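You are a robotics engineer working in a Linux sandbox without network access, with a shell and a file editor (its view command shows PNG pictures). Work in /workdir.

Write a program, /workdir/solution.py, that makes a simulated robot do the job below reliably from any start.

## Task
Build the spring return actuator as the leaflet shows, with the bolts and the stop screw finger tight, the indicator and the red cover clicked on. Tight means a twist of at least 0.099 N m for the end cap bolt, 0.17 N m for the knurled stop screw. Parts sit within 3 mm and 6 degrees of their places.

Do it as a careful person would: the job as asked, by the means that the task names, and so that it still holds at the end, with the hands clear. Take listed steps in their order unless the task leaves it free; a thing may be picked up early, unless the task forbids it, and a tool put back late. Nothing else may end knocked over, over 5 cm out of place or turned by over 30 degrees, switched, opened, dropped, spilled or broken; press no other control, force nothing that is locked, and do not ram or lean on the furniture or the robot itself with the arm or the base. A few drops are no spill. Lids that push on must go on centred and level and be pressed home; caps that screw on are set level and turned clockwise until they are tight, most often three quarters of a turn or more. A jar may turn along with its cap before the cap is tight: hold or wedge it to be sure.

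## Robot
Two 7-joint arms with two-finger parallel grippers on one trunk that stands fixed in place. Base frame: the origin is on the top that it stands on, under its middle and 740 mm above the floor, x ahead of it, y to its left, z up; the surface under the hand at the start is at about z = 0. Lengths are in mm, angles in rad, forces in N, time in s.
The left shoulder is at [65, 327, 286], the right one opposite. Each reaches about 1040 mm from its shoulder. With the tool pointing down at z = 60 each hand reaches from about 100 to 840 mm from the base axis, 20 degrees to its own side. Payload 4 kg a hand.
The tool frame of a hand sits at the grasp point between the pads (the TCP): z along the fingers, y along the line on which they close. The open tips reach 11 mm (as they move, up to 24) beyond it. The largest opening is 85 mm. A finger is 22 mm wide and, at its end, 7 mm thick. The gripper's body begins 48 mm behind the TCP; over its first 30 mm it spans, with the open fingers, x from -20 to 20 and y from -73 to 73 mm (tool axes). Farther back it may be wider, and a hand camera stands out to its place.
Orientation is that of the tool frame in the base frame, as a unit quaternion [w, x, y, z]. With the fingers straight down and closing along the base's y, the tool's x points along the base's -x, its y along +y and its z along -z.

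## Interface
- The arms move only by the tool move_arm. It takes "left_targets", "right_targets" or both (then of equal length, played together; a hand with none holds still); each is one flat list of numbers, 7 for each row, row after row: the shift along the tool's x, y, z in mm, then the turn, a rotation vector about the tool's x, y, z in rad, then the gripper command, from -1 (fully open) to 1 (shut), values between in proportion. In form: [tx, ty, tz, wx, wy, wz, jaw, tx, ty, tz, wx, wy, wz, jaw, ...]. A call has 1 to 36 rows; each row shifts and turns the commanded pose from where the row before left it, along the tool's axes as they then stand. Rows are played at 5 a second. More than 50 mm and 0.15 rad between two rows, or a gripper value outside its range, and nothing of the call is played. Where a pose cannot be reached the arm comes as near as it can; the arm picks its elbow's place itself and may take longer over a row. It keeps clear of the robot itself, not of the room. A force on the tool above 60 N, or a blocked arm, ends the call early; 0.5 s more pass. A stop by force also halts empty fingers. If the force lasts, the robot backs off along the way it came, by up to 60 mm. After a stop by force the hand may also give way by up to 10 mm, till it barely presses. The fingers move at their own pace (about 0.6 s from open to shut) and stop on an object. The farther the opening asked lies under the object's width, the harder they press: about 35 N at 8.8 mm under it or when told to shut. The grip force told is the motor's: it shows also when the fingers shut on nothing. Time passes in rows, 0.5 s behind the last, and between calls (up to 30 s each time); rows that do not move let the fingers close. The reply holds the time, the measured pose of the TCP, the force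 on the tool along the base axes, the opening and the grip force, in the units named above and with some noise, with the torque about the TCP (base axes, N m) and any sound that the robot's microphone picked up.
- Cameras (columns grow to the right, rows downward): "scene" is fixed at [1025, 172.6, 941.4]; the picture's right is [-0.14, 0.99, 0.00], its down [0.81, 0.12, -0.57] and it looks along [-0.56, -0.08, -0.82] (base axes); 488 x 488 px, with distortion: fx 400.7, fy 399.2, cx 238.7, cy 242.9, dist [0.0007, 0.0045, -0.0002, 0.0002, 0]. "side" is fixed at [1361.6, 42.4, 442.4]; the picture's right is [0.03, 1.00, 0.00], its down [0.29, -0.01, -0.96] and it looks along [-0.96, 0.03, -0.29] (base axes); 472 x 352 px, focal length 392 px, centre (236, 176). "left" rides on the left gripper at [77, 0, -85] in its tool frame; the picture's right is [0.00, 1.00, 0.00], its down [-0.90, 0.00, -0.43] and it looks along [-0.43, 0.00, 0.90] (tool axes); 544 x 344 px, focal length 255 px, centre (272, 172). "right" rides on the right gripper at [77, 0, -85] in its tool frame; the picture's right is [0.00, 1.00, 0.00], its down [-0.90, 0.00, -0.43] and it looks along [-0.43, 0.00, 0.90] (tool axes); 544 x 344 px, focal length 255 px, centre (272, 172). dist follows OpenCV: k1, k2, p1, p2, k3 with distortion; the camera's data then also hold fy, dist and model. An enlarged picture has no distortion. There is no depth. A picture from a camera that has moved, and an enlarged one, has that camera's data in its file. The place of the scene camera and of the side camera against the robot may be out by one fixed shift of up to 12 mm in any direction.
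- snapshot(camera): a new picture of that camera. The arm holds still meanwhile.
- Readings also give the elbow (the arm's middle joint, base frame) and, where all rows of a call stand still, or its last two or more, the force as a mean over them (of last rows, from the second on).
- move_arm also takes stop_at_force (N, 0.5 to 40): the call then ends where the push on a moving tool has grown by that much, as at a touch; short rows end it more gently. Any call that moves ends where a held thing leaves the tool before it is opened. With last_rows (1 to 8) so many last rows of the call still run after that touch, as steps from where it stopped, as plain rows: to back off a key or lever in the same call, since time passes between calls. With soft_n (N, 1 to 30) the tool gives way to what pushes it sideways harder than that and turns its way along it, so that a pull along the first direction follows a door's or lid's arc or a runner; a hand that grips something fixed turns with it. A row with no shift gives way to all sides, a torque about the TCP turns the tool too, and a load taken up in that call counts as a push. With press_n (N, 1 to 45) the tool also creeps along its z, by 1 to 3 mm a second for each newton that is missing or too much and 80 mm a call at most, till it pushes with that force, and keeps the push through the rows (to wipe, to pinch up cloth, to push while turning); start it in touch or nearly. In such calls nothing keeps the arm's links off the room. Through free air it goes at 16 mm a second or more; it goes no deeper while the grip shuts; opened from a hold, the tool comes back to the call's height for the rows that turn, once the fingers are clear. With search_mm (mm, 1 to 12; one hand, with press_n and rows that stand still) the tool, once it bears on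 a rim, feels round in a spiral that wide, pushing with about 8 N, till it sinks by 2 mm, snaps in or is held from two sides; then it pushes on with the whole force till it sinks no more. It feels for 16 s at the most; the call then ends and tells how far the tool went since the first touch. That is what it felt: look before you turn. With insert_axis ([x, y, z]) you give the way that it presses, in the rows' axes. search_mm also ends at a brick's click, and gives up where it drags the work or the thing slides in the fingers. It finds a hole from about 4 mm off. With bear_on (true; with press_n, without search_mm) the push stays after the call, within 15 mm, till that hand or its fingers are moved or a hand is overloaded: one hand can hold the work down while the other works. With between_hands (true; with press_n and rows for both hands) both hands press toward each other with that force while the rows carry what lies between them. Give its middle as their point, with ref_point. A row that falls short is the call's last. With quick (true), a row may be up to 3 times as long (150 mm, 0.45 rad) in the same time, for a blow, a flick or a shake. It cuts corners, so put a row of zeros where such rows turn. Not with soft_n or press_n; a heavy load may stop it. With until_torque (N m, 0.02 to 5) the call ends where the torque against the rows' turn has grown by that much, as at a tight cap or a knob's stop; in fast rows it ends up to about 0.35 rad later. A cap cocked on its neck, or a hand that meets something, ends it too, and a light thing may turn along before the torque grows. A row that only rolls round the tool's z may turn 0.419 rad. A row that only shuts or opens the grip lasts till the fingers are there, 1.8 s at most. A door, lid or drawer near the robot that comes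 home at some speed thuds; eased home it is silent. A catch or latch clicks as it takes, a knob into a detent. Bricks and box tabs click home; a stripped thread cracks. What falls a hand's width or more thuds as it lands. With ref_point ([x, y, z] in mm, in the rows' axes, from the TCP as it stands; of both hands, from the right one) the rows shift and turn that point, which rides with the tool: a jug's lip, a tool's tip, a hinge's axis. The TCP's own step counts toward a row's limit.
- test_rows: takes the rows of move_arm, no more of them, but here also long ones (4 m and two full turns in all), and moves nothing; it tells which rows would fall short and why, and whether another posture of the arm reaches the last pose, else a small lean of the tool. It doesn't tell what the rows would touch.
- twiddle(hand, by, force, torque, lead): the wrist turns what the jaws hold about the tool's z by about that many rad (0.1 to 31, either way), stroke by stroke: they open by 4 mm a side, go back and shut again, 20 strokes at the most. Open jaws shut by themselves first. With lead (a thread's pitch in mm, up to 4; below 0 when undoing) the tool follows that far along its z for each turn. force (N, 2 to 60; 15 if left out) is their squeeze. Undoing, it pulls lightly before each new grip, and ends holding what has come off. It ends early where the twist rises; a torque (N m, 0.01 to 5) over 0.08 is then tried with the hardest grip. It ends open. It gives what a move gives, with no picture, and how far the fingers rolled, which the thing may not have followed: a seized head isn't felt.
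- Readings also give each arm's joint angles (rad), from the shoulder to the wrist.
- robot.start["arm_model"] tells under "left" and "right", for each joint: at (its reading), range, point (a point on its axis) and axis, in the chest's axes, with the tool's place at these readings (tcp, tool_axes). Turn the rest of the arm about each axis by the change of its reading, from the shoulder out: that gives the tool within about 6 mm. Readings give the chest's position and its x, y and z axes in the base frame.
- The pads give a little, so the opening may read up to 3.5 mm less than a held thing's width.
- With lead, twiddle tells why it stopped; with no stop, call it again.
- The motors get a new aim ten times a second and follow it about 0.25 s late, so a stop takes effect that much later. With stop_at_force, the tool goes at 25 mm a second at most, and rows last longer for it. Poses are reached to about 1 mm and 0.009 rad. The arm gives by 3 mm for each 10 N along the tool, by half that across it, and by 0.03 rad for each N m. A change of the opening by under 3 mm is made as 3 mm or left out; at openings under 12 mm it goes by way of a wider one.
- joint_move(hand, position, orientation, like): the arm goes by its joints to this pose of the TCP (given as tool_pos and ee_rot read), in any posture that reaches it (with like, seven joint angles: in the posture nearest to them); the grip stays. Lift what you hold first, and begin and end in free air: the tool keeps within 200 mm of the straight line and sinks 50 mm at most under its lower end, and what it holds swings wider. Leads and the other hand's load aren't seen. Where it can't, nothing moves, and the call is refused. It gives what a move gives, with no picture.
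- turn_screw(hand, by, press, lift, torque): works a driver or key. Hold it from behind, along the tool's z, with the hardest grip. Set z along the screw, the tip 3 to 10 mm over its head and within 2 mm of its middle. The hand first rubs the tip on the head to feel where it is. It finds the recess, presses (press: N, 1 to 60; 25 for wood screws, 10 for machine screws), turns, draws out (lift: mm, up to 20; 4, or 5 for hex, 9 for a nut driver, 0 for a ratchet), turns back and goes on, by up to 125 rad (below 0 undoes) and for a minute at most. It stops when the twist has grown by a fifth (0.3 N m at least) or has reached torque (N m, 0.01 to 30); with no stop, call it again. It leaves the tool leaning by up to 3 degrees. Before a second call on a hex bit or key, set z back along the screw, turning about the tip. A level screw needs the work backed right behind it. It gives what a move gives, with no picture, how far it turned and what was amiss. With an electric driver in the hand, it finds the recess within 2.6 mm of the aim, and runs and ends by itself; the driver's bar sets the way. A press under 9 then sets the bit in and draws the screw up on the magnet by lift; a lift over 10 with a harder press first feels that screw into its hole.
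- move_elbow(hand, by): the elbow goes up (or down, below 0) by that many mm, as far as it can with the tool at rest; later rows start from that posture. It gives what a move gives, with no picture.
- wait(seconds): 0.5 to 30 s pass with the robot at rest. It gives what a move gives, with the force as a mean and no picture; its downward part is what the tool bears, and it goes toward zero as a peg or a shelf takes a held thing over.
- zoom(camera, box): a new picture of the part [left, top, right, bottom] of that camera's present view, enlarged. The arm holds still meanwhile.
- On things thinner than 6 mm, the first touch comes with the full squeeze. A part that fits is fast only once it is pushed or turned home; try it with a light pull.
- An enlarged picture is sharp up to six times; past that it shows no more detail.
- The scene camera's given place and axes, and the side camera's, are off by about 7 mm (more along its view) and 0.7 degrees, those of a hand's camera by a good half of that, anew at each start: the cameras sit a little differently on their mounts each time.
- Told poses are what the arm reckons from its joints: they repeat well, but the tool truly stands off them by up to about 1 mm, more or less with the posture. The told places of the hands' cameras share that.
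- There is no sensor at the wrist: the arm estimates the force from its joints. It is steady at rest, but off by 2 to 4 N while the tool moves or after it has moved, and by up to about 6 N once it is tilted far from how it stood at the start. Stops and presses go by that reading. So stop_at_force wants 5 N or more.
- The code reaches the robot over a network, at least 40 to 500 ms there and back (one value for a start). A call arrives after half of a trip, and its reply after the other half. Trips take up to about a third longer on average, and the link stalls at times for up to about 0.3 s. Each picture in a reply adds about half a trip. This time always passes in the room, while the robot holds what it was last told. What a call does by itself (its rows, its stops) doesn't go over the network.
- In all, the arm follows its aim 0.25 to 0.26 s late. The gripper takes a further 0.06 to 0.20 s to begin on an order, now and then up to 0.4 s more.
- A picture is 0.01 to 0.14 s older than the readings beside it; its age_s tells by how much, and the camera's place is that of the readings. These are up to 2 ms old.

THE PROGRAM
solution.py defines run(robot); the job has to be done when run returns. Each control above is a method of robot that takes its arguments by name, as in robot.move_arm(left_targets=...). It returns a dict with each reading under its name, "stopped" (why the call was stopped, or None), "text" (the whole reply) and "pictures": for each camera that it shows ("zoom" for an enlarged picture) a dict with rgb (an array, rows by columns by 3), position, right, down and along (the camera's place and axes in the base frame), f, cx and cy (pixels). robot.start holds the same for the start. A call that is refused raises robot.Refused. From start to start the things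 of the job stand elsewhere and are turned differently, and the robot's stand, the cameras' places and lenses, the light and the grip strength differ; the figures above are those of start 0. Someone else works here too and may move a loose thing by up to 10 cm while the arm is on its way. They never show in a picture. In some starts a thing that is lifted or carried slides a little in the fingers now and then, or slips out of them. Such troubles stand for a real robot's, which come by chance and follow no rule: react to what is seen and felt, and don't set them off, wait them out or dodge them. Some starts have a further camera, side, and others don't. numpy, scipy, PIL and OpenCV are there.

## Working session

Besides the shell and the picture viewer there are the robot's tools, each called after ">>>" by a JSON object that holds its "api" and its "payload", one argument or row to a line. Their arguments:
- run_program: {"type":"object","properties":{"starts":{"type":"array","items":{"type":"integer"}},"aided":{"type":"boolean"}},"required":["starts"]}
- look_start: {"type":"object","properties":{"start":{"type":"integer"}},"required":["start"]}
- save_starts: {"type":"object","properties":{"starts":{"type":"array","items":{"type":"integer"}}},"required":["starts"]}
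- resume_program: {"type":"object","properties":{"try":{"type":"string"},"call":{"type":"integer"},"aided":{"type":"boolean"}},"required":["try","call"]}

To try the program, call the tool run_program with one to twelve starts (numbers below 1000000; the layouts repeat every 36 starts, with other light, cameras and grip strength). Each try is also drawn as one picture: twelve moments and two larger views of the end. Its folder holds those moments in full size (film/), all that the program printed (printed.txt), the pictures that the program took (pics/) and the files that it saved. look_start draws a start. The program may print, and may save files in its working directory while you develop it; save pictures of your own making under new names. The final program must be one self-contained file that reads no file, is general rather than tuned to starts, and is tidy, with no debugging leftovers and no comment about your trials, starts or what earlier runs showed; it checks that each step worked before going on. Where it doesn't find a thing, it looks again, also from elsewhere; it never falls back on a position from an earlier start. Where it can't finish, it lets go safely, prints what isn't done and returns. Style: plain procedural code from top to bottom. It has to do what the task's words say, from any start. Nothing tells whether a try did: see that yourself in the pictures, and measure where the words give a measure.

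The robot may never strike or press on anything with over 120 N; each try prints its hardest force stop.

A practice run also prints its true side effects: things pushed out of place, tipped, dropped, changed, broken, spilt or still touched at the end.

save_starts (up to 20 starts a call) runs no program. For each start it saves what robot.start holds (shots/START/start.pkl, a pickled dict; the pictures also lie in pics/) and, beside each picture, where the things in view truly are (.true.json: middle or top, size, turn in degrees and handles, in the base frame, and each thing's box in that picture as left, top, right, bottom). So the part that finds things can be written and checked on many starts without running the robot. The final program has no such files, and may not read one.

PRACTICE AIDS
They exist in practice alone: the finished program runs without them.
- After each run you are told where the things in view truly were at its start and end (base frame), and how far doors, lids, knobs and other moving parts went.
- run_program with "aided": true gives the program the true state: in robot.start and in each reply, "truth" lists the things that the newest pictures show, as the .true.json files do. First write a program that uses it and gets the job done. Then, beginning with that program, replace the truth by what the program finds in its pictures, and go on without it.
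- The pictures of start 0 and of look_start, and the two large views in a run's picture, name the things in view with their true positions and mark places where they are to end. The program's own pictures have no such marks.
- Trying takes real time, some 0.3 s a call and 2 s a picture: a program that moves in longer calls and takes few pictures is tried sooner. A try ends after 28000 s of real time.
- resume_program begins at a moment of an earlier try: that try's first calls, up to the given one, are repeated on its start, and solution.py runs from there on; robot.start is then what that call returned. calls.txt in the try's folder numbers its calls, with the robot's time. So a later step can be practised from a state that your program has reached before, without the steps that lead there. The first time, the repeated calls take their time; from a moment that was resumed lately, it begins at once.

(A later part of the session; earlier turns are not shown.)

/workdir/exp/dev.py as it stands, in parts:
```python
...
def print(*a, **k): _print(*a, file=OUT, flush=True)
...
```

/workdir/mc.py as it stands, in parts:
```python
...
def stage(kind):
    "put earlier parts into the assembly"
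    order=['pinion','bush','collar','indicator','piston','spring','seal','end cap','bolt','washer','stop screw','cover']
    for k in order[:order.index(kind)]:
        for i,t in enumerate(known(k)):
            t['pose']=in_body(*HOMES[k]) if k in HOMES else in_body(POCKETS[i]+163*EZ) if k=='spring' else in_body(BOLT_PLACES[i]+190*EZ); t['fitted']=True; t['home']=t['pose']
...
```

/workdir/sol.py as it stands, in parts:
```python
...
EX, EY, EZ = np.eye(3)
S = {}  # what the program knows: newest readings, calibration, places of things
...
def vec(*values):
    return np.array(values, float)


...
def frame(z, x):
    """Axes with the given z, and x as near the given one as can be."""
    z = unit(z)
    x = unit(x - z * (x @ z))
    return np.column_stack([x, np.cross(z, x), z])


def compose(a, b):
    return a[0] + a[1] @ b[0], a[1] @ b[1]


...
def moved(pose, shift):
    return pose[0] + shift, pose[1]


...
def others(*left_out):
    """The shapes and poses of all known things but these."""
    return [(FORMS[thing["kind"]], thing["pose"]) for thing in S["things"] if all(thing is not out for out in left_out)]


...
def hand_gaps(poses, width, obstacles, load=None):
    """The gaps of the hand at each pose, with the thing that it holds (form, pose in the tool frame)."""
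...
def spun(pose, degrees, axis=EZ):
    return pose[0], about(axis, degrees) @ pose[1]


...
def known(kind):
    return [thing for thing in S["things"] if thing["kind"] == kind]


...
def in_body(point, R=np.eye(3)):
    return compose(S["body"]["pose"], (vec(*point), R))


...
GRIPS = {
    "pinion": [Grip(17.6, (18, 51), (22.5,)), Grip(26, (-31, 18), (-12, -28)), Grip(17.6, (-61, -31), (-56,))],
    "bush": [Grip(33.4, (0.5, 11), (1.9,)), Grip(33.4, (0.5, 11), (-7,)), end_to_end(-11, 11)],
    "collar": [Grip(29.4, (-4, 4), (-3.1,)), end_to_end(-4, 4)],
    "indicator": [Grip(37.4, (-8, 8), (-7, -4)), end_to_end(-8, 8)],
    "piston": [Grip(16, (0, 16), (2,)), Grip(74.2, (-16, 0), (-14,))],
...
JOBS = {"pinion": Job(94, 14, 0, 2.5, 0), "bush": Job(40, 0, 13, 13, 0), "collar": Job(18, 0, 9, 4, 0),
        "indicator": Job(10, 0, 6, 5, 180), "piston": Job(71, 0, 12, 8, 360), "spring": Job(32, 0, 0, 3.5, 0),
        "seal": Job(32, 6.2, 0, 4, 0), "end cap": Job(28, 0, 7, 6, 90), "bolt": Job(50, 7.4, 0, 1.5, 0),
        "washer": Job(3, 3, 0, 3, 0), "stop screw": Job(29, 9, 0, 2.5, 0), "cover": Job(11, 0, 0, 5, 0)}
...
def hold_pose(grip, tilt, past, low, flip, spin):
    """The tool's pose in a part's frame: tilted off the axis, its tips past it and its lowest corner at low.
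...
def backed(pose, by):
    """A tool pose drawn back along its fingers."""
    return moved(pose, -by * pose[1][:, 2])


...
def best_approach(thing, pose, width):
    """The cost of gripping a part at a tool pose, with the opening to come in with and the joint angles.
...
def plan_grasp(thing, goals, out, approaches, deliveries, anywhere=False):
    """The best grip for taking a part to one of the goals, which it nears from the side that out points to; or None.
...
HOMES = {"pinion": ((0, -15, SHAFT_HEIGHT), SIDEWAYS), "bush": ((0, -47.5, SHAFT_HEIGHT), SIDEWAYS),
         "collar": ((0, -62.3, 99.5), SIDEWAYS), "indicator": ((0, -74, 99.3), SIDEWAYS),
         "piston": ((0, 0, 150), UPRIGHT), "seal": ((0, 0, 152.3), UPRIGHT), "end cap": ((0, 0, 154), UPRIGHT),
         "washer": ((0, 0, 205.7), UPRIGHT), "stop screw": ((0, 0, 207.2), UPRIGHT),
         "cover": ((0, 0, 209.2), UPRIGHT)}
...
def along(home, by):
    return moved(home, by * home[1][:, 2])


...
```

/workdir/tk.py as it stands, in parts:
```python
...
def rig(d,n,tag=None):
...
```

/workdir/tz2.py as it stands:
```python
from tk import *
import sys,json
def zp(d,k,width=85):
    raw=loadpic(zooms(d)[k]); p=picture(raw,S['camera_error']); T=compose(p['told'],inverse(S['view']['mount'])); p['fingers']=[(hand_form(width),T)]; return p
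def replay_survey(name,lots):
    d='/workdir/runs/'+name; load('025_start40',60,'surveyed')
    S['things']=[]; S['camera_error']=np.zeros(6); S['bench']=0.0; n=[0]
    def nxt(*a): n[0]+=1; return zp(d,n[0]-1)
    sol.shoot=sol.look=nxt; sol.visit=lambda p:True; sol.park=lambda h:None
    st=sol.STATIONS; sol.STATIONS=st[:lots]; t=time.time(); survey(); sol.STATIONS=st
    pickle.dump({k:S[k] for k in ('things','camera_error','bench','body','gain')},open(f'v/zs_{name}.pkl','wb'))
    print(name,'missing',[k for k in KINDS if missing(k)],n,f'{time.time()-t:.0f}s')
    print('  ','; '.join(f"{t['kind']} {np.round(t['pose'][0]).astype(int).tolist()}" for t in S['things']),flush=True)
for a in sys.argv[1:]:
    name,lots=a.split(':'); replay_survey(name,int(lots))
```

```bash
cd /workdir; cat src/55_look.py; sed -n 1,217p src/20_shapes.py
```

```text
# ---------------------------------------------------------------- looking round

# Places (x, y) of the camera high over the bench and the side that it faces from; the second lot is for what is missed.
STATIONS = ([(700, 200, 315), (502, -5, 315), (290, -215, 315), (220, 195, 225)],
            [(150, -170, 270), (330, 60, 20), (480, 330, 0), (780, 400, 330), (620, 80, 260)])
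# Azimuth, lean and distance of the views of the body's top by which the camera is calibrated.
CALIBRATION_VIEWS = ([(225, 0, 190), (270, -20, 300), (315, 25, 200), (0, -25, 180), (45, 0, 190), (80, -15, 260),
                      (340, 5, 170)], [(250, 10, 220), (295, -10, 170), (20, 15, 240), (60, -25, 200)])


def overview(pose):
    """The whole view from a pose, then four enlarged quarters of what the fingers leave free of it."""
    if not visit(pose):
        return []
    size = S["view"]["size"]
    corners = [size * (x, y) for x in (1 / 12, 1 / 2) for y in (0, 5 / 12)]
    return [shoot([0, 0, *size])] + [shoot([*corner, *(corner + size * 5 / 12)]) for corner in corners]


def look_round(stations):
    """Pictures of the whole bench, taken from high enough to pass over whatever stands on it."""
    unseen = {"kind": "unseen", "pose": (np.zeros(3), np.eye(3))}
    S["things"].append(unseen)
    try:
        park(HELPER)
        if known("body"):
            forget(unseen)
        return [pic for x, y, az in stations
                for pic in overview((vec(x, y, 420) - tool_down(az) @ CAMERA_PLACE, tool_down(az)))]
    finally:
        forget(unseen)


def balance_colours(pics):
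    """Takes the light's colour from the brown of the bench."""
    grid = np.array([(x, y, 0) for x in range(100, 700, 20) for y in range(-200, 400, 20)], float)
    rgb = np.concatenate([sample(pic["rgb"], project(pic, grid))[inside(pic, project(pic, grid))] for pic in pics])
    brown = rgb[(rgb[:, 0] > 1.2 * rgb[:, 2]) & (rgb[:, 1] > rgb[:, 2]) & (rgb[:, 0] > rgb[:, 1])]
    S["gain"] = BENCH_COLOUR / np.median(brown if len(brown) > 200 else rgb, axis=0)


def calibrate(whole_views):
    """Looks at the body's top from several sides; tells whether its place and the camera's error came out."""
    pics, pads = [], pad_sightings(whole_views)
    for views in CALIBRATION_VIEWS:
        top = S["body"]["pose"][0] + BODY_TOP * EZ
        for pose in (view_pose(top, *view) for view in views):
            if visit(pose):
                pics.append(look(top, 75))
        if adjust_camera(pics, pads) and adjust_camera(pics, pads):
            return True
    return False


def in_body(point, R=np.eye(3)):
    return compose(S["body"]["pose"], (vec(*point), R))


def side_hole_share(turned, pics):
    """How well the pictures show the side hole where it would be with the body turned by so much."""
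    hole = compose(spun(S["body"]["pose"], turned), (vec(0, -48, SHAFT_HEIGHT), frame(-EY, EX)))
    facing = [pic for pic in pics if angle_between(pic["at"] - hole[0], hole[1][:, 2]) < 70]
    return fit(FORMS["side hole"], hole, facing, freedom(0.3 * np.eye(3)), 1.5)[1]


def find_side_hole(pics):
    """Turns the body's frame so that its -y points out of the side hole."""
    for turned in sorted(range(0, 360, 90), key=lambda turned: -side_hole_share(turned, pics)):
        out = spun(S["body"]["pose"], turned)[1] @ -EY
        hole = S["body"]["pose"][0] + 48 * out + SHAFT_HEIGHT * EZ
        for pose in (view_pose(hole, azimuth(out) + aside, 20, 200) for aside in (0, 25, -25)):
            if visit(pose) and side_hole_share(turned, [look(hole, 40)]) > 0.35:
                S["body"]["pose"] = spun(S["body"]["pose"], turned)
                return
    raise Trouble("the body's side hole was not found")


def find_leaflet(whole_views, least):
    """Adds the leaflet to the known things, and tells whether that is sure; its print misleads, so much is tried."""
    score, pose, _ = best_of([(0, None, 0), *sightings("leaflet", whole_views, WHOLE_BENCH, 30, 0, False)])
    note("leaflet", pose, round(score, 2))
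    if score > least:
        S["things"].append({"kind": "leaflet", "pose": pose})
    return score > 0.65


def find_body(pics):
    """Finds the body and calibrates the camera on it; tells whether that worked."""
    balance_colours(pics)
    if not detect("body", pics[::5], 1):
        return False
    S["body"] = known("body")[0]
    find_leaflet(pics[::5], 0.3)
    if not calibrate(pics[::5]):
        S["things"] = []
        return False
    for pic in pics:
        place_camera(pic, S["camera_error"])
    find_side_hole(pics)
    return True


def survey():
    """Finds the body, then the leaflet, which may hide other things, then everything else on the bench."""
    pics, sure = [], False
    for stations in STATIONS:
        pics += look_round(stations)
        if not known("body") and not find_body(pics):
            continue
        if not sure:
            S["things"] = [S["body"], {"kind": "foot", "pose": S["body"]["pose"]}]
            sure = find_leaflet(pics[::5], 0.5)
        for kind in filter(missing, list(KINDS)[2:]):
            detect(kind, pics, missing(kind))
        if sure and not any(map(missing, KINDS)):
            break
    if not known("body"):
        raise Trouble("the body was not found")


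def top_height():
    """How high the flat top of the assembly is by now."""
    return CAP_TOP if any(cap["fitted"] for cap in known("end cap")) else BODY_TOP


def places_to_look(near):
    """Pictures, region and floor for each stage of a search: round a point, on the assembly, all over the bench."""
    if near is not None:
        spot = vec(*near[:2], S["bench"])
        views = [view_pose(spot, az, lean, 380) for lean in (-15, 0) for az in (315, 50, 230, 0, 270, 100)]
        yield sum(itertools.islice(filter(None, map(overview, views)), 3), []), (spot[:2] - 180, spot[:2] + 180), 0
    top = in_body((0, 0, top_height()))[0]
    views = filter(visit, (view_pose(top, az, 0, 230) for az in (315, 45, 225, 0, 270)))
    yield [look(top, 75) for _ in itertools.islice(views, 3)], (top[:2] - 70, top[:2] + 70), top_height()
    pics = []
    for stations in STATIONS:
        pics += look_round(stations)
        yield pics, WHOLE_BENCH, 0


def loose_parts():
    return [thing for thing in S["things"] if thing["kind"] in JOBS and not thing["fitted"]]


def seems_gone(thing, pics):
    """Whether pictures that should show a part at its known place don't."""
    blockers = blockers_near(thing["pose"], thing)
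    pics = [pic for pic in pics if in_sight(thing["kind"], thing["pose"], pic, blockers)[0].mean() > 0.6]
    return len(pics) > 2 and refit(thing, thing["pose"], pics, freedom([2 * EX, 2 * EY]), 1.5)[0] < 0.22


def search(kind, near=None):
    """Looks for a part that isn't where it was, and gives it; others that have been moved are found anew too."""
    for pics, region, floor in places_to_look(near):
        doubtful = [thing for thing in loose_parts() if not floor and seems_gone(thing, pics)]
        for thing in doubtful:
            forget(thing)
        found = detect(kind, pics, 1, region, floor, astray=True)
        for thing in doubtful:
            if not detect(thing["kind"], pics, 1, region, astray=True) and not overlaps(thing["kind"], thing["pose"]):
                S["things"].append(thing)
        note("looked for", kind, floor, [thing["pose"] for thing in found][0] if found else None, [thing["kind"] for thing in doubtful])
        if found:
            return found[0]
    raise DeadEnd(f"no {kind} was found")


def close_pictures(thing, leans=(-10, 5, 20)):
    """Takes picture after picture of a thing from places where it shows well, each from another side."""
    form, pose, blockers = FORMS[thing["kind"]], thing["pose"], blockers_near(thing["pose"], thing) + POSTS
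    X, middle = form["skin"][::max(1, len(form["skin"]) // 50)] @ pose[1].T + pose[0], middle_of(thing["kind"], pose)
    options = []
    for az, lean, away in itertools.product(range(15, 360, 30), leans, (150, 220, 320)):
        view = view_pose(middle, az, lean, away + form["radius"])
        for cost, joints in postures(HAND, view)[:1]:
            eye = view[0] + view[1] @ CAMERA_PLACE
            options.append((cost + 10 * covered(X, eye, blockers) + away / 120 - lean / 40, joints, view, eye))
    while options:
        options.sort(key=lambda option: option[0] + 0.7 * np.abs(option[1] - joint_angles(HAND)).max())
        _, _, view, eye = options.pop(0)
        if visit(view):
            options = [option for option in options if angle_between(option[3] - middle, eye - middle) > 35]
            yield look(middle, form["radius"] + (24 if thing["astray"] else 12))


def refit(thing, pose, pics, free, reach):
    """Draws a pose of a thing onto close pictures; gives (score, pose)."""
    kind, blockers = thing["kind"], blockers_near(pose, thing)
    pose, share = fit(FORMS[kind], pose, pics, free, reach, blockers, middle_of(kind, pose))
    return share * min(1.0, colour_share(kind, pose, pics, blockers) / 0.4), pose


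def settled(kind, pose):
    """The pose set exactly into the way of resting that it is near, if the thing has an even side to rest on."""
    for up, _ in KINDS[kind][3] if kind != "piston" else ():
        axis = pose[1][:, 2]
        lean = angle_between(axis, EZ) - angle_between(up, EZ)
        if abs(lean) < 6:
            R = turn(np.cross(axis, EZ) / max(np.hypot(*axis[:2]), 1e-9) * np.radians(lean))
            middle = middle_of(kind, pose)
            return middle + R @ (pose[0] - middle), R @ pose[1]
    return pose


def bar_evidence(thing, pose, pics):
    """How plainly the pictures show the indicator's black bar where it would be at this pose."""
    X, likes = BAR_MARKS @ pose[1].T + pose[0], []
    for pic in pics:
        seen = inside(pic, project(pic, X), 2)
        for blocker in [(FORMS["indicator"], pose), *pic["fingers"], *blockers_near(pose, thing)]:
            seen &= ~hidden(*blocker, X, pic["at"])
        left, bar, right = (sample(pic["rgb"], project(pic, X + aside * pose[1][:, 1]))[seen, 0] + 1
                            for aside in (-5.5, 0, 5.5))
        likes += list(np.clip(4 * (1 - bar / np.minimum(left, right)), 0, 1) - 0.3)
    return np.sum(likes) / (len(likes) + len(X) / 2)


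def rack_evidence(thing, pose, pics):
    """How plainly the pictures show the piston's rack where it would be at this pose."""
    blockers = [(FORMS["piston disc"], pose), *blockers_near(pose, thing)]
    shown = sum(len(outline(FORMS["piston rack"], pose, pic, blockers)[0]) for pic in pics)
    share = fit(FORMS["piston rack"], pose, pics, freedom(0.3 * np.eye(3)), 1.0, blockers)[1]
    return share * shown / (shown + 50) - 0.1


def hollow_evidence(thing, pose, pics):
    """How plainly the pictures show the cover's dark hollow, and its even top, where they would be at this pose."""
    likes = []
    for pic, (z, facing) in itertools.product(pics, ((0, -1), (15, 1))):
        hollow, rim = (circle(r, 12, z) @ pose[1].T + pose[0] for r in (6, 12))
        if (angle_between(pic["at"] - pose[0], facing * pose[1][:, 2]) < 68
                and covered(hollow, pic["at"], [*pic["fingers"], *blockers_near(pose, thing)]) < 0.2):
            inner, outer = (np.median(sample(pic["rgb"], project(pic, X))[:, 0]) + 1 for X in (hollow, rim))
            likes.append(facing * (0.5 - np.clip(5 * (0.95 - inner / outer), 0, 1)))
    return np.sum(likes) / (len(likes) + 0.5)


# What shows which way a part is turned, where its outline doesn't.
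TELLING = {"piston": rack_evidence, "indicator": bar_evidence, "cover": hollow_evidence}


def told_apart(thing, pics):
    """Of the turns that leave a part's outline much the same, the pose that shows; looks from lower if none does."""
    kind, face_down = thing["kind"], thing["pose"][1][2, 2] < -0.3
    flips, spins = {"piston": ((0,), range(0, 360, 10 if face_down else 60)),
                    "indicator": ((0, 180), range(0, 180, 10)), "cover": ((0, 180), (0,))}[kind]
    middle, more, evidence = FORMS[kind]["middle"][2] * EZ, close_pictures(thing, (20, 30, 40)), TELLING[kind]
    turns = [about(EY, flip) @ about(EZ, spin) for flip in flips for spin in spins]
    poses = [compose(thing["pose"], (middle - R @ middle, R)) for R in turns]
    while True:
        score, pose = best_of((evidence(thing, pose, pics), pose) for pose in poses)
        note("told apart", round(score, 2), len(pics))
        pic = next(more, None) if score < 0.22 and len(pics) < 7 else None
        if pic is None:
            return pose
        pics.append(pic)


def leaning(kind, pose, by):
    """A pose tipped by a rotation vector about the thing's middle, its lowest point kept as high as it was."""
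    tipped = nudged(pose, vec(0, 0, 0, *by), middle_of(kind, pose))
    was, now = (place[2] + (FORMS[kind]["corners"] @ R[2]).min() for place, R in (pose, tipped))
    return moved(tipped, (was - now) * EZ)


def any_tilt(thing, pose, pics):
    """Draws a part onto close pictures with every freedom, also as leaning on something; gives (score, pose)."""
    kind, found = thing["kind"], [refit(thing, pose, pics, freedom(2 * np.eye(3), 3 * np.eye(3)), 2.0)]
    if found[0][0] < 0.75:
        tipped = [leaning(kind, pose, heading(az) * np.radians(tilt))
                  for tilt, step in ((10, 45), (20, 30), (30, 20)) for az in range(0, 360, step)]
        for _, rough in scan(FORMS[kind], tipped, pics, (EX, EY), 10.0, blockers_near(pose, thing))[:4]:
            score, rough = refit(thing, rough, pics, freedom(3 * np.eye(3), 5 * np.eye(3)), 3.0)
            found.append((score - 0.05, rough))
    return best_of(found)


def make_out(thing):
    """Takes close pictures of a part that isn't counted among the things; gives the score, its pose, and them."""
    kind, middle = thing["kind"], middle_of(thing["kind"], thing["pose"])
    S["things"].append(thing)
    try:
        pics = list(itertools.islice(close_pictures(thing), 2 + thing["astray"]))
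    finally:
        forget(thing)
    floor, region = top_height() * (middle[2] > BODY_TOP - 30), (middle[:2] - 50, middle[:2] + 50)
    rough = [examine(kind, thing["pose"], pics)]
    rough += [(score, pose) for score, pose, _ in sightings(kind, pics, region, 1, floor, thing["astray"])]
    least = max(0.05, 0.5 * max(score for score, _ in rough))
    score, pose = best_of([any_tilt(thing, pose, pics) for score, pose in rough if score > least] or rough)
    return score * bool(floor or not overlaps(kind, pose)), pose, pics


def pin_down(thing, pics):
    """Sets the exact pose of a part that close pictures show, with the turn that its outline leaves open."""
    kind = thing["kind"]
    if kind in TELLING:
        thing["pose"] = told_apart(thing, pics)
    spin = [4 * thing["pose"][1][:, 2]] if KINDS[kind][2] else []
    free_score, free_pose = refit(thing, thing["pose"], pics, freedom(2 * np.eye(3), 3 * np.eye(3)), 2.0)
    score, pose = refit(thing, settled(kind, free_pose), pics, freedom(2 * np.eye(3), [3 * EZ, *spin]), 1.2)
    thing["score"], thing["pose"] = (score, pose) if score > free_score - 0.08 else (free_score, free_pose)
    sunk = -hovers(kind, thing["pose"], thing)
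    thing["sunk"] = np.clip(sunk, 0, 1.6) * (sunk < 2.5)
    note("inspected", kind, thing["pose"], round(score, 2), round(free_score, 2))


def inspect(thing):
    """Looks closely at a loose part for its exact pose, and finds it anew where it has gone."""
    kind, lost = thing["kind"], all(other is not thing for other in S["things"])
    for _ in range(6):
        if lost:
            found = search(kind, middle_of(kind, thing["pose"]))
            thing["pose"], thing["astray"] = found["pose"], True
            forget(found)
        forget(thing)
        aimed_at = middle_of(kind, thing["pose"])
        score, pose, pics = make_out(thing)
        lost = score <= 0.4
        if lost and not thing["astray"]:
            lost, thing["astray"] = False, True
        elif lost:
            note("not there", kind, pose, score)
            S["looked in vain"][kind].append(aimed_at)
        else:
            thing["pose"] = pose
            if np.linalg.norm(middle_of(kind, pose) - aimed_at) < 20:
                S["things"].append(thing)
                return pin_down(thing, pics)
    raise Trouble(f"the {kind} could not be made out")

# ---------------------------------------------------------------- shapes

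def shape(steps=(), holes=(), boxes=(), rings=(), lines=(), solids=(), tube=None, core=(), halo=(), bevel=1.2,
          spacing=1.5):
    """A thing's solids and edges, in its own frame.

    Steps are cylinders (z0, z1, r) on the z axis, holes (x, y, z, r, +1 or -1 as they open up or down), boxes
    (low corner, high corner, corner radius), rings (z, r), and a tube is (r, thickness). Solids are further boxes
    that show no edges. Core points lie inside the thing's coloured bulk, halo points where its colour has ended.
    """
    circles, lines = [(0, 0, z, r) for z, r in rings], list(lines)
    for z0, z1, r in steps:
        for z, inward in ((z0, 1), (z1, -1)):
            wider = max((other[2] for other in steps if z in other[:2] and other[2] != r), default=0)
            if wider > r + 1:
                circles.append((0, 0, z, r))
            else:
                circles += [(0, 0, z + inward * bevel, r), (0, 0, z, r - bevel)]
    for x, y, z, r, facing in holes:
        circles += [(x, y, z, r + bevel * 0.85), (x, y, z - facing * bevel * 0.85, r)]
    for (x0, y0, z0), (x1, y1, z1), corner in boxes:
        for z in (z0, z1) if z1 - z0 > 12 else (z1,):
            lines += [((x0 + corner, y, z), (x1 - corner, y, z)) for y in (y0, y1)]
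            lines += [((x, y0 + corner, z), (x, y1 - corner, z)) for x in (x0, x1)]
        if corner == 0:
            lines += [((x, y, z0), (x, y, z1)) for x in (x0, x1) for y in (y0, y1)]
    points, tangents = [np.zeros((0, 3))], [np.zeros((0, 3))]
    for x, y, z, r in circles:
        a = np.linspace(0, 2 * np.pi, max(20, int(2 * np.pi * r / spacing)), endpoint=False)
        points.append(np.column_stack([x + r * np.cos(a), y + r * np.sin(a), np.full_like(a, z)]))
        tangents.append(np.column_stack([-np.sin(a), np.cos(a), 0 * a]))
    for a, b in lines:
        a, b = vec(*a), vec(*b)
        n = max(2, int(np.linalg.norm(b - a) / spacing))
        points.append(a + np.outer((np.arange(n) + 0.5) / n, b - a))
        tangents.append(np.tile(unit(b - a), (n, 1)))
    form = {"points": np.concatenate(points), "tangents": np.concatenate(tangents), "steps": list(steps),
            "holes": list(holes), "boxes": [(vec(*box[0]), vec(*box[1])) for box in (*boxes, *solids)],
            "tube": tube, "core": vec(*core), "halo": vec(*halo).reshape(-1, 3), "bevel": bevel, "spacing": spacing}
    form["skin"] = np.concatenate([form["points"], circle(tube[0], 90) if tube else np.zeros((0, 3))])
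    form["hulls"] = [np.concatenate([circle(r, 16, z0), circle(r, 16, z1)]) for z0, z1, r in steps]
    form["hulls"] += [np.array(list(itertools.product(*zip(lo, hi)))) for lo, hi in form["boxes"]]
    form["corners"] = np.concatenate(form["hulls"] or [form["skin"] - tube[1] / 2 * EZ])
    form["size"] = np.linalg.norm(form["corners"], axis=1).max() + 3
    form["middle"] = (form["corners"].min(0) + form["corners"].max(0)) / 2
    form["radius"] = np.linalg.norm(form["corners"] - form["middle"], axis=1).max()
    return form


def circle(r, n, z=0.0, first=0.0):
    return np.array([r * heading(first + 360 * k / n) + z * EZ for k in range(n)])


def box_distance(over):
    """Distance from a box, given by how much a point overshoots it along each axis."""
    return np.linalg.norm(np.maximum(over, 0), axis=-1) + np.minimum(over.max(-1), 0)


def distance(form, pose, X):
    """How far points lie from the solids of a thing (below 0 inside them)."""
    P = (X - pose[0]) @ pose[1]
    out = np.hypot(P[..., 0], P[..., 1])
    gaps = [box_distance(np.stack([out - r, np.abs(P[..., 2] - (z0 + z1) / 2) - (z1 - z0) / 2], -1))
            for z0, z1, r in form["steps"]]
    gaps += [box_distance(np.abs(P - (lo + hi) / 2) - (hi - lo) / 2) for lo, hi in form["boxes"]]
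    if form["tube"]:
        gaps.append(np.hypot(out - form["tube"][0], P[..., 2]) - form["tube"][1] / 2)
    return np.min(gaps, axis=0)


def hidden(form, pose, X, eye):
    """Which of the points X the solids of a thing hide from the eye."""
    slack = 0.2 + 0.5 * form["bevel"]
    P = (X - pose[0]) @ pose[1]
    D = (eye - pose[0]) @ pose[1] - P
    D[np.abs(D) < 1e-9] = 1e-9
    hit = np.zeros(len(X), bool)
    a, b, c = (D[:, :2] ** 2).sum(1), (P[:, :2] * D[:, :2]).sum(1), (P[:, :2] ** 2).sum(1)
    for z0, z1, r in form["steps"]:
        low, high = (z0 + 0.1 - P[:, 2]) / D[:, 2], (z1 - 0.1 - P[:, 2]) / D[:, 2]
        square = b * b - a * (c - (r - 0.1) ** 2)
        root = np.sqrt(np.maximum(square, 0))
        enter = np.maximum((-b - root) / a, np.minimum(low, high))
        leave = np.minimum((-b + root) / a, np.maximum(low, high))
        hit |= (square > 0) & ((np.minimum(leave, 1) - np.maximum(enter, 0)) * np.sqrt(a + D[:, 2] ** 2) > 2 * slack)
    for lo, hi in form["boxes"]:
        low, high = (lo + 0.1 - P) / D, (hi - 0.1 - P) / D
        enter, leave = np.minimum(low, high).max(1), np.maximum(low, high).min(1)
        hit |= (np.minimum(leave, 1) - np.maximum(enter, 0)) * np.linalg.norm(D, axis=1) > 2 * slack
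    return hit


def covered(X, eye, solids):
    """The share of the points X that some solids, each a (form, pose), hide from the eye."""
    return np.mean(np.any([hidden(form, pose, X, eye) for form, pose in solids], axis=0))


def slab(length, width, height, corner=5):
    return (-length / 2, -width / 2, 0), (length / 2, width / 2, height), corner


def holder(length, width, height, walls=(), rails=()):
    """A dark plate that parts are laid out on."""
    rim = np.array([(x, y, 0) for x in (-1, -0.5, 0, 0.5, 1) for y in (-1, 0, 1) if 1 in (abs(x), abs(y))])
    inner, outer = (rim * (length / 2 + more, width / 2 + more, 0) + height * EZ for more in (-5, 6))
    return shape(boxes=[slab(length, width, height, 4), *walls], solids=rails, core=[*inner, height * EZ],
                 halo=outer, bevel=0.3, spacing=4.0)


def shaft(*heights):
    return [(0, 0, z) for z in heights]


# Each part's z points back out of the assembly. The body's x points at the upper rack, its -y out of the side hole.
BOLT_PLACES = circle(36 * np.sqrt(2), 4, first=45)
POCKETS = circle(25, 6)
HEXAGON = circle(7.5, 6, first=30)
BODY_TOP, CAP_TOP, SHAFT_HEIGHT = 150.0, 190.0, 100.0
# The light side faces of the open fingers' pads, in the tool frame.
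PAD_FACES = vec(*[[(11.4, side * y, z) for y, z in ((43.7, -26.9), (48.9, -26.9), (48.9, 7.4), (43.7, 7.4))]
                  for side in (-1, 1)])
FORMS = {
    "body": shape(boxes=[((-48, -48, 138), (48, 48, 150), 12)], solids=[((-48, -48, 0), (48, 48, 150))],
                  rings=[(154.8, 37.5), (155.1, 39.8)], holes=[(x, y, 150, 4.05, 1) for x, y, _ in BOLT_PLACES],
                  core=[*circle(44, 8, 150), *circle(47, 4, 150, 22), *circle(47, 4, 150, 68), *circle(58, 4, 150, 45)],
                  halo=[*circle(20, 8, 150), *circle(56, 4, 150)], bevel=0.05),
    "foot": shape(solids=[((-82, -67, 0), (82, 67, 10)), ((-72, -11, 0), (72, 11, 50))]
                  + [((x - 8, y - 8, 0), (x + 8, y + 8, 18)) for x in (-72, 72) for y in (-55, 55)]),
    "unseen": shape(solids=[((-200, -600, 0), (1000, 900, 270))]),
    "litter": shape(solids=[((-200, -600, 0), (1000, 900, 45))]),
    "leaflet": shape(boxes=[((-210, -150, -4), (210, 150, 0), 0)], solids=[((-218, -150, -200), (218, 150, -4))],
                     spacing=6.0, bevel=0.3,
                     core=[(x, y, 0) for x in range(-200, 201, 80) for y in (-140, -50, 50, 140)],
                     halo=[(x, -165, 0) for x in range(-200, 201, 80)]
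                     + [(x, y, 0) for x in (-225, 225) for y in (-120, -40, 40, 120)]),
    "tray": holder(224, 140, 6),
    "rack": holder(224, 40, 21),
    "spring plate": holder(132, 90, 10),
    "seal plate": holder(104, 104, 4, rails=[((x - 3, -48, 0), (x + 3, 48, 15)) for x in (-20, 20)]
                         + [((-48, y - 3, 0), (48, y + 3, 15)) for y in (-20, 20)]),
    "piston holder": holder(84, 92, 6, [((-30, y - 6, 0), (30, y + 6, 60), 0) for y in (-24, 24)]),
    "washer stand": holder(44, 44, 4, [((-4, -17, 0), (4, 17, 14), 0)]),
    "pads": shape(lines=[(face[k - 1], face[k]) for face in PAD_FACES for k in range(4)],
                  solids=[((0, 0, -60), (1, 1, -59))], spacing=0.7),
    "side hole": shape(solids=[((-1, -1, -9), (1, 1, -8))], holes=[(0, 0, 0, 13.3, 1)], bevel=1.0),
    "pinion": shape([(-61, -31, 8.8), (-31, -1, 13), (-1, 18, 12.85), (18, 51, 8.8), (51, 61, 5.7)],
                    core=shaft(-55, -45, -35, 5, 12, 25, 35, 45)),
    "bush": shape([(-11, 0.5, 12.9), (0.5, 11, 16.7)], [(0, 0, 11, 9.1, 1), (0, 0, -11, 9.1, -1)],
                  core=[*circle(13, 6, 6), *circle(11, 6, -5)]),
    "collar": shape([(-4, 4, 14.7)], [(0, 0, 4, 9.1, 1), (0, 0, -4, 9.1, -1)], core=circle(12, 10)),
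    "indicator": shape([(-8, 8, 18.7)], [(0, 0, -8, 6, -1)], core=circle(14, 10),
                       lines=[((-17, y, 8.2), (17, y, 8.2)) for y in (-2.75, 2.75)]),
    "piston": shape([(-16, 0, 37.1), (0, 16, 8)], [(x, y, 0, 8.5, 1) for x, y, _ in POCKETS],
                    [((16.6, -12.7, -66), (27, 12.7, -16), 0)], [(-8, 37.1), (-12, 37.1)], bevel=1.0, spacing=2.0,
                    core=[*circle(30, 6, -2, 30), *circle(14, 3, -2), (0, 0, 12), (22, 0, -35), (22, 0, -55)]),
    "piston rack": shape(boxes=[((16.6, -12.7, -66), (27, 12.7, -16), 0)], bevel=0.5),
    "piston disc": shape([(-16, 0, 37.1)]),
    "spring": shape([(-19, 19, 7.8)], rings=[(-15.5, 7.8), (15.5, 7.8)], bevel=0.8,
                    core=[*shaft(-14, -9, -4, 1, 6), *circle(6, 4, -13)]),
    "seal": shape(tube=(42.6, 4.6), core=circle(42.6, 24), spacing=2.5),
    "end cap": shape([(36, 52, 14.8)], [(0, 0, 52, 11.2, 1), (0, 0, 50.5, 4.8, 1)]
                     + [(x, y, 36, 4.2, 1) for x, y, _ in BOLT_PLACES], [slab(96, 96, 36, 12)],
                     core=[*circle(25, 4, 34), *circle(43, 4, 34), *circle(48, 4, 34, 28), *circle(48, 4, 34, 62)],
                     spacing=2.0),
    "bolt": shape([(-50, 0, 3.6)], solids=[((-6.4, -3.7, 0), (6.4, 3.7, 10)), ((-3, -5.6, 0), (3, 5.6, 10))],
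                  lines=[(a + z * EZ, b + z * EZ) for a, b in zip(HEXAGON, np.roll(HEXAGON, 1, 0)) for z in (0, 10)]
                  + [(a, a + 10 * EZ) for a in HEXAGON], core=[*circle(3, 4, 8), (0, 0, 3)], bevel=0.5, spacing=1.2),
    "washer": shape([(-1.5, 1.5, 10.8)], [(0, 0, 1.5, 5.4, 1), (0, 0, -1.5, 5.4, -1)], core=circle(8, 10), bevel=0.3),
    "stop screw": shape([(-29, 0, 4.7), (0, 12.6, 10.8)], core=[*shaft(-24, -16, -8), *circle(6, 5, 6)], bevel=0.8),
    "cover": shape([(0, 13.7, 14)], [(0, 0, 0, 11.2, -1)], rings=[(15.1, 12.5)], core=[*circle(8, 6, 9), (0, 0, 9)],
                   bevel=0.3),
}
BAR_MARKS = vec(*[(x, y, 8) for x in (-15, -12, -9, 9, 12, 15) for y in (-1.2, 0, 1.2)])

# Colours as (red over green, blue over green, tolerance, least and most brightness): logarithms, with the bench's
# own colour taken as BENCH_COLOUR.
BENCH_COLOUR = vec(150, 120, 90)
COLOURS = {"dark": (0.05, -0.04, 0.14, -9, 0.05), "metal": (0.05, -0.06, 0.14, -0.05, 9),
           "white": (0.05, -0.1, 0.16, 0.3, 9), "brass": (0.24, -0.76, 0.2, -9, 9),
           "yellow": (0.08, -0.93, 0.3, 0.15, 9), "copper": (0.48, -0.4, 0.13, -9, 9),
           "orange": (0.66, -0.26, 0.2, -9, 9), "red": (0.95, -0.07, 0.3, -9, 9),
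           "blue": (-0.6, 0.36, 0.25, -0.15, 9)}


def tilted(tilt, spin=0.0):
    """The upward direction, in a thing's own frame, when its axis leans by so much."""
    return about(EZ, spin) @ about(EY, tilt) @ EZ


# For each kind: how many there are, its colour, and the turn about its axis after which it looks the same.
# Then the ways it can rest: which way is up, and how high its lowest point may be.
LOW = (0, 6)
KINDS = {
    "body": (1, "metal", 90, [(EZ, (0,))]),
    "leaflet": (1, "white", 360, [(tilted(58, 90), (-104,))]),
    "end cap": (1, "blue", 90, [(EZ, (0, 12)), (EX, (0,))]),
    "piston": (1, "metal", 360, [(tilted(45), LOW), (tilted(66, 90), (0,)), (tilted(66, -90), (0,)), (EZ, (7,)),
                                 (tilted(79, 180), (0,))]),
    "tray": (1, "dark", 180, [(EZ, (0,))]),
    "rack": (1, "dark", 180, [(EZ, (0,))]),
    "spring plate": (1, "dark", 180, [(EZ, (0,))]),
    "seal plate": (1, "dark", 90, [(EZ, (0,))]),
    "piston holder": (1, "dark", 180, [(EZ, (0,))]),
    "washer stand": (1, "dark", 180, [(EZ, (0,))]),
    "pinion": (1, "metal", 0, [(EX, LOW)]),
    "indicator": (1, "yellow", 180, [(EY, LOW), (EZ, LOW), (-EZ, LOW)]),
    "bush": (1, "white", 0, [(EX, LOW), (EZ, LOW), (-EZ, LOW)]),
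    "collar": (1, "brass", 0, [(EX, LOW), (EZ, LOW)]),
    "seal": (1, "orange", 0, [(EZ, (15, 6, 0))]),
    "cover": (1, "red", 0, [(EZ, LOW), (-EZ, LOW), (EX, LOW)]),
    "spring": (6, "red", 0, [(EZ, LOW), (EX, LOW)]),
    "washer": (1, "copper", 0, [(EZ, (14, 6, 0))]),
    "bolt": (4, "metal", 60, [(EZ, (4,)), (tilted(87), LOW)]),
    "stop screw": (1, "metal", 0, [(EX, LOW), (tilted(77), (0,)), (-EZ, LOW)]),
}
TWO_WAY = ("collar", "spring", "washer", "seal")  # the same from both ends
```

```bash
cd /workdir; export OMP_NUM_THREADS=1; cat > ty1.py <<'E'
from tk import *
import sys
rng=np.random.default_rng(int(sys.argv[1]))
for name in ['027_start29','022_start5']:
  for sd in (0,0.7,1.2,1.8):
    rig(name,80,'surveyed'); stage('seal'); th=known('seal')[0]; th['sunk']=0; home=in_body(*HOMES['seal']); job=JOBS['seal']
    for s in known('spring'): s['pose']=moved(s['pose'],vec(*rng.normal(0,sd,2),0))
    goals=[along(spun(home,sp,EZ),job.short) for sp in range(0,360,15)]
    t=time.time(); D={}; g=plan_grasp(th,goals,EZ,{},D); print(name,sd,g and (g['way'],round(g['cost'],1),g['opening']),{k[1:5]:round(v[0],1) for k,v in D.items()},f'{time.time()-t:.1f}s',flush=True)
E
(timeout 100 python3 tz2.py 030_start101:1 > /tmp/s101.txt 2>&1 &) ; timeout 60 python3 ty1.py 0; cat /tmp/s101.txt
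```

```text
027_start29 0 ((15, 0, -3.8, 0, 180, 4.6), np.float64(5.8), 18.6) {(0, 0, -3.8, 0): inf, (0, 0, -3.8, 180): inf, (8, 0, -3.8, 0): inf, (8, 0, -3.8, 180): inf, (15, 0, -3.8, 0): np.float64(4.1), (15, 0, -3.8, 180): np.float64(4.0), (0, 0, -2.8, 0): inf, (0, 0, -2.8, 180): inf, (8, 0, -2.8, 0): inf, (8, 0, -2.8, 180): inf, (15, 0, -2.8, 0): np.float64(3.7), (15, 0, -2.8, 180): np.float64(3.7), (0, 0, -1.4, 0): inf, (0, 0, -1.4, 180): inf, (8, 0, -1.4, 0): inf, (8, 0, -1.4, 180): inf, (15, 0, -1.4, 0): np.float64(3.2), (15, 0, -1.4, 180): np.float64(3.3)} 2.4s
027_start29 0.7 ((15, 0, -3.8, 0, 180, 4.6), np.float64(5.2), 18.6) {(0, 0, -3.8, 0): inf, (0, 0, -3.8, 180): inf, (8, 0, -3.8, 0): inf, (8, 0, -3.8, 180): inf, (15, 0, -3.8, 0): np.float64(3.4), (15, 0, -3.8, 180): np.float64(3.6), (0, 0, -2.8, 0): inf, (0, 0, -2.8, 180): inf, (8, 0, -2.8, 0): inf, (8, 0, -2.8, 180): inf, (15, 0, -2.8, 0): np.float64(3.0), (15, 0, -2.8, 180): np.float64(3.2), (0, 0, -1.4, 0): inf, (0, 0, -1.4, 180): inf, (8, 0, -1.4, 0): np.float64(3.9), (8, 0, -1.4, 180): np.float64(3.5), (15, 0, -1.4, 0): np.float64(2.6), (15, 0, -1.4, 180): np.float64(2.7)} 2.3s
027_start29 1.2 ((15, 0, -3.8, 0, 180, 4.6), np.float64(5.1), 18.6) {(0, 0, -3.8, 0): inf, (0, 0, -3.8, 180): inf, (8, 0, -3.8, 0): inf, (8, 0, -3.8, 180): inf, (15, 0, -3.8, 0): np.float64(3.2), (15, 0, -3.8, 180): np.float64(3.7), (0, 0, -2.8, 0): inf, (0, 0, -2.8, 180): inf, (8, 0, -2.8, 0): np.float64(3.2), (8, 0, -2.8, 180): np.float64(3.7), (15, 0, -2.8, 0): np.float64(2.8), (15, 0, -2.8, 180): np.float64(3.3), (0, 0, -1.4, 0): inf, (0, 0, -1.4, 180): inf, (8, 0, -1.4, 0): np.float64(3.0), (8, 0, -1.4, 180): np.float64(3.6), (15, 0, -1.4, 0): np.float64(2.4), (15, 0, -1.4, 180): np.float64(2.9)} 2.3s
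027_start29 1.8 ((0, 0, -3.8, 180, 0, 4.6), np.float64(4.8), 18.6) {(0, 0, -3.8, 0): np.float64(3.1), (0, 0, -3.8, 180): np.float64(2.8), (8, 0, -3.8, 0): np.float64(2.9), (8, 0, -3.8, 180): np.float64(2.6), (15, 0, -3.8, 0): np.float64(3.1), (15, 0, -3.8, 180): np.float64(2.7), (0, 0, -2.8, 0): np.float64(3.1), (0, 0, -2.8, 180): np.float64(2.8), (8, 0, -2.8, 0): np.float64(2.8), (8, 0, -2.8, 180): np.float64(2.4), (15, 0, -2.8, 0): np.float64(2.7), (15, 0, -2.8, 180): np.float64(2.3), (0, 0, -1.4, 0): np.float64(3.1), (0, 0, -1.4, 180): np.float64(2.8), (8, 0, -1.4, 0): np.float64(2.6), (8, 0, -1.4, 180): np.float64(2.3), (15, 0, -1.4, 0): np.float64(2.3), (15, 0, -1.4, 180): np.float64(1.9)} 2.8s
022_start5 0 ((15, 0, -3.8, 0, 180, 4.6), np.float64(6.0), 18.6) {(0, 0, -3.8, 0): inf, (0, 0, -3.8, 180): inf, (8, 0, -3.8, 0): inf, (8, 0, -3.8, 180): inf, (15, 0, -3.8, 0): np.float64(4.1), (15, 0, -3.8, 180): np.float64(4.0), (0, 0, -2.8, 0): inf, (0, 0, -2.8, 180): inf, (8, 0, -2.8, 0): inf, (8, 0, -2.8, 180): inf, (15, 0, -2.8, 0): np.float64(3.7), (15, 0, -2.8, 180): np.float64(3.7), (0, 0, -1.4, 0): inf, (0, 0, -1.4, 180): inf, (8, 0, -1.4, 0): inf, (8, 0, -1.4, 180): inf, (15, 0, -1.4, 0): np.float64(3.2), (15, 0, -1.4, 180): np.float64(3.3)} 2.3s
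022_start5 0.7 ((15, 0, -3.8, 0, 180, 4.6), np.float64(6.0), 18.6) {(0, 0, -3.8, 0): inf, (0, 0, -3.8, 180): inf, (8, 0, -3.8, 0): inf, (8, 0, -3.8, 180): inf, (15, 0, -3.8, 0): np.float64(3.9), (15, 0, -3.8, 180): np.float64(4.1), (0, 0, -2.8, 0): inf, (0, 0, -2.8, 180): inf, (8, 0, -2.8, 0): inf, (8, 0, -2.8, 180): inf, (15, 0, -2.8, 0): np.float64(3.5), (15, 0, -2.8, 180): np.float64(3.7), (0, 0, -1.4, 0): inf, (0, 0, -1.4, 180): inf, (8, 0, -1.4, 0): inf, (8, 0, -1.4, 180): inf, (15, 0, -1.4, 0): np.float64(3.2), (15, 0, -1.4, 180): np.float64(3.2)} 2.3s
022_start5 1.2 ((15, 0, -2.8, 180, 180, 4.6), np.float64(5.5), 18.6) {(0, 0, -3.8, 0): inf, (0, 0, -3.8, 180): inf, (8, 0, -3.8, 0): inf, (8, 0, -3.8, 180): inf, (15, 0, -3.8, 0): inf, (15, 0, -3.8, 180): inf, (0, 0, -2.8, 0): inf, (0, 0, -2.8, 180): inf, (8, 0, -2.8, 0): inf, (8, 0, -2.8, 180): inf, (15, 0, -2.8, 0): np.float64(3.2), (15, 0, -2.8, 180): np.float64(2.9), (0, 0, -1.4, 180): inf, (0, 0, -1.4, 0): inf, (8, 0, -1.4, 0): inf, (8, 0, -1.4, 180): inf, (15, 0, -1.4, 0): np.float64(2.8), (15, 0, -1.4, 180): np.float64(2.5)} 2.4s
022_start5 1.8 ((15, 0, -3.8, 0, 180, 4.6), np.float64(4.7), 18.6) {(0, 0, -3.8, 0): inf, (0, 0, -3.8, 180): inf, (8, 0, -3.8, 0): np.float64(3.1), (8, 0, -3.8, 180): np.float64(3.0), (15, 0, -3.8, 0): np.float64(2.8), (15, 0, -3.8, 180): np.float64(2.7), (8, 0, -2.8, 0): np.float64(2.9), (8, 0, -2.8, 180): np.float64(2.8), (15, 0, -2.8, 0): np.float64(2.6), (15, 0, -2.8, 180): np.float64(2.5), (0, 0, -1.4, 0): inf, (0, 0, -1.4, 180): inf, (8, 0, -1.4, 0): np.float64(2.8), (8, 0, -1.4, 180): np.float64(2.7), (15, 0, -1.4, 0): np.float64(2.3), (15, 0, -1.4, 180): np.float64(2.2)} 2.4s
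```

```bash
cd /workdir; export OMP_NUM_THREADS=1; cat /tmp/s101.txt; cat > ty2.py <<'E'
from tk import *
rig('027_start29',80,'surveyed'); stage('seal'); th=known('seal')[0]; th['sunk']=0; home=in_body(*HOMES['seal']); job=JOBS['seal']
grip=GRIPS['seal'][0]; obs=[t for t in S['things'] if t is not th]
for tilt in (8,15,20,25,30):
  for low in (-3.8,-2.8):
    best=[]
    for sp in range(0,60,5):
        pose=compose(along(spun(home,sp,EZ),job.short),hold_pose(grip,tilt,0,low,0,0)); out=EZ
        poses=[moved(pose,2*out),backed(moved(pose,2*out),15),backed(pose,45),moved(pose,25*out)]
        g=hand_gaps(poses,grip.width+3,others(th))[:,1:len(obs)+1]
        sg=min(g[:,i].min() for i,t in enumerate(obs) if t['kind']=='spring'); og=min((g[:,i].min(),t['kind']) for i,t in enumerate(obs) if t['kind']!='spring')
        best.append((round(sg,1),sp,round(og[0],1),og[1]))
    print(tilt,low,max(best),[float(b[0]) for b in best], 'pick',round(best_approach(th,compose((th['pose'][0],frame(EZ,S['body']['pose'][1][:,0])),hold_pose(grip,tilt,0,low,0,180)),grip.width)[0],1))
E
python3 ty2.py; grep -n "" runs/030_start89/calls.txt | sed -n '95,200p' | awk '{printf "%s %s %s; ", $1,$2,$4}'; ls runs/030_start89/film runs/030_start89/pics | head -30
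```

```text
8 -3.8 (np.float64(-0.2), 0, np.float64(5.8), 'body') [-0.2, -2.3, -4.1, -5.1, -4.3, -4.9, -6.0, -4.9, -4.3, -5.1, -4.1, -2.3] pick 2.2
8 -2.8 (np.float64(-0.1), 0, np.float64(6.8), 'body') [-0.1, -2.2, -4.0, -4.9, -4.3, -4.8, -5.8, -4.8, -4.3, -4.9, -4.0, -2.2] pick 1.7
15 -3.8 (np.float64(0.4), 0, np.float64(4.8), 'body') [0.4, -1.6, -3.3, -4.2, -3.7, -4.3, -5.1, -4.3, -3.7, -4.2, -3.3, -1.6] pick 1.6
15 -2.8 (np.float64(0.6), 0, np.float64(5.8), 'body') [0.6, -1.4, -3.1, -3.9, -3.5, -4.0, -4.8, -4.0, -3.5, -3.9, -3.1, -1.4] pick 1.5
20 -3.8 (np.float64(0.9), 0, np.float64(4.2), 'body') [0.9, -1.0, -2.6, -3.5, -3.2, -3.7, -4.4, -3.7, -3.2, -3.5, -2.6, -1.0] pick 1.6
20 -2.8 (np.float64(1.2), 0, np.float64(5.2), 'body') [1.2, -0.7, -2.3, -3.1, -2.9, -3.3, -4.0, -3.3, -2.9, -3.1, -2.3, -0.7] pick 1.6
25 -3.8 (np.float64(1.6), 0, np.float64(3.2), 'body') [1.6, -0.3, -1.9, -2.7, -2.5, -3.0, -3.6, -3.0, -2.5, -2.7, -1.9, -0.3] pick 1.8
25 -2.8 (np.float64(1.9), 0, np.float64(4.2), 'body') [1.9, 0.1, -1.4, -2.2, -2.1, -2.5, -3.1, -2.5, -2.1, -2.2, -1.4, 0.1] pick 1.8
30 -3.8 (np.float64(1.9), 0, np.float64(2.0), 'body') [1.9, 0.4, -1.0, -1.8, -1.7, -2.2, -2.7, -2.2, -1.7, -1.8, -1.0, 0.4] pick 2.6
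30 -2.8 (np.float64(2.5), 0, np.float64(3.1), 'body') [2.5, 1.0, -0.5, -1.3, -1.2, -1.6, -2.1, -1.6, -1.2, -1.3, -0.5, 1.0] pick 2.1
95:95 181.2 zoom; 96:96 183.1 move_arm; 97:97 184.2 move_arm; 98:98 184.3 zoom; 99:99 185.5 move_arm; 100:100 186.4 move_arm; 101:101 188.2 joint_move; 102:102 188.3 zoom; 103:103 189.2 move_arm; 104:104 192.4 move_arm; 105:105 193.6 move_arm; 106:106 194.5 move_arm; 107:107 195.3 move_arm; 108:108 196.6 move_arm; 109:109 197.6 move_arm; 110:110 198.9 move_arm; 111:111 200.0 move_arm; 112:112 201.7 joint_move; 113:113 202.8 move_arm; 114:114 202.9 zoom; 115:115 205.7 joint_move; 116:116 205.8 zoom; 117:117 212.0 joint_move; 118:118 214.0 move_arm; 119:119 217.0 joint_move; 120:120 220.0 joint_move; 121:121 220.9 move_arm; 122:122 223.5 move_arm; 123:123 224.6 move_arm; 124:124 225.8 move_arm; 125:125 226.9 move_arm; 126:126 228.7 move_arm; 127:127 229.6 move_arm; 128:128 230.4 move_arm; 129:129 233.1 move_arm; 130:130 234.1 move_arm; 131:131 235.0 move_arm; 132:132 236.1 move_arm; 133:133 239.0 joint_move; 134:134 242.0 joint_move; 135:135 247.1 joint_move; 136:136 247.2 zoom; 137:137 249.9 joint_move; 138:138 249.9 zoom; 139:139 253.0 joint_move; 140:140 253.1 zoom; 141:141 256.2 joint_move; 142:142 257.1 move_arm; 143:143 257.2 zoom; 144:144 261.6 move_arm; 145:145 263.9 joint_move; 146:146 264.8 move_arm; 147:147 264.9 zoom; 148:148 266.1 move_arm; 149:149 266.2 zoom; 150:150 268.1 move_arm; 151:151 269.2 move_arm; 152:152 269.3 zoom; 153:153 270.6 move_arm; 154:154 271.1 move_arm; 155:155 272.0 move_arm; 156:156 273.4 joint_move; 157:157 274.8 move_arm; 158:158 275.0 zoom; 159:159 275.1 zoom; 160:160 275.1 zoom; 161:161 275.2 zoom; 162:162 275.3 zoom; 163:163 281.6 joint_move; 164:164 281.7 zoom; 165:165 281.8 zoom; 166:166 281.9 zoom;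 167:167 282.0 zoom; 168:168 282.1 zoom; 169:169 292.5 joint_move; 170:170 292.6 zoom; 171:171 292.6 zoom; 172:172 292.8 zoom; 173:173 292.8 zoom; 174:174 292.9 zoom; 175:175 313.9 joint_move; 176:176 313.9 zoom; 177:177 314.8 move_arm; 178:178 317.8 joint_move; 179:179 318.7 move_arm; 180:180 318.8 zoom; 181:181 324.8 joint_move; 182:182 325.8 move_arm; 183:183 325.8 zoom; 184:184 337.9 move_arm; 185:185 339.4 move_arm; 186:186 342.9 joint_move; 187:187 343.9 move_arm; 188:188 344.0 zoom; 189:189 345.2 move_arm; 190:190 345.3 zoom; 191:191 347.3 move_arm; 192:192 348.8 move_arm; 193:193 348.9 zoom; 194:194 350.3 move_arm; 195:195 351.3 move_arm; 196:196 359.9 joint_move; 197:197 360.9 move_arm; 198:198 360.9 zoom; 199:199 361.8 move_arm; 200:200 364.0 move_arm; runs/030_start89/film:
00_0s.png
01_24s.png
02_52s.png
03_78s.png
04_124s.png
05_162s.png
06_192s.png
07_239s.png
08_293s.png
09_360s.png
10_449s.png
11_521s.png

runs/030_start89/pics:
000_left.json
000_left.png
000_right.json
000_right.png
000_scene.json
000_scene.png
000_side.json
000_side.png
007_zoom.json
007_zoom.png
008_zoom.json
008_zoom.png
009_zoom.json
009_zoom.png
010_zoom.json
```

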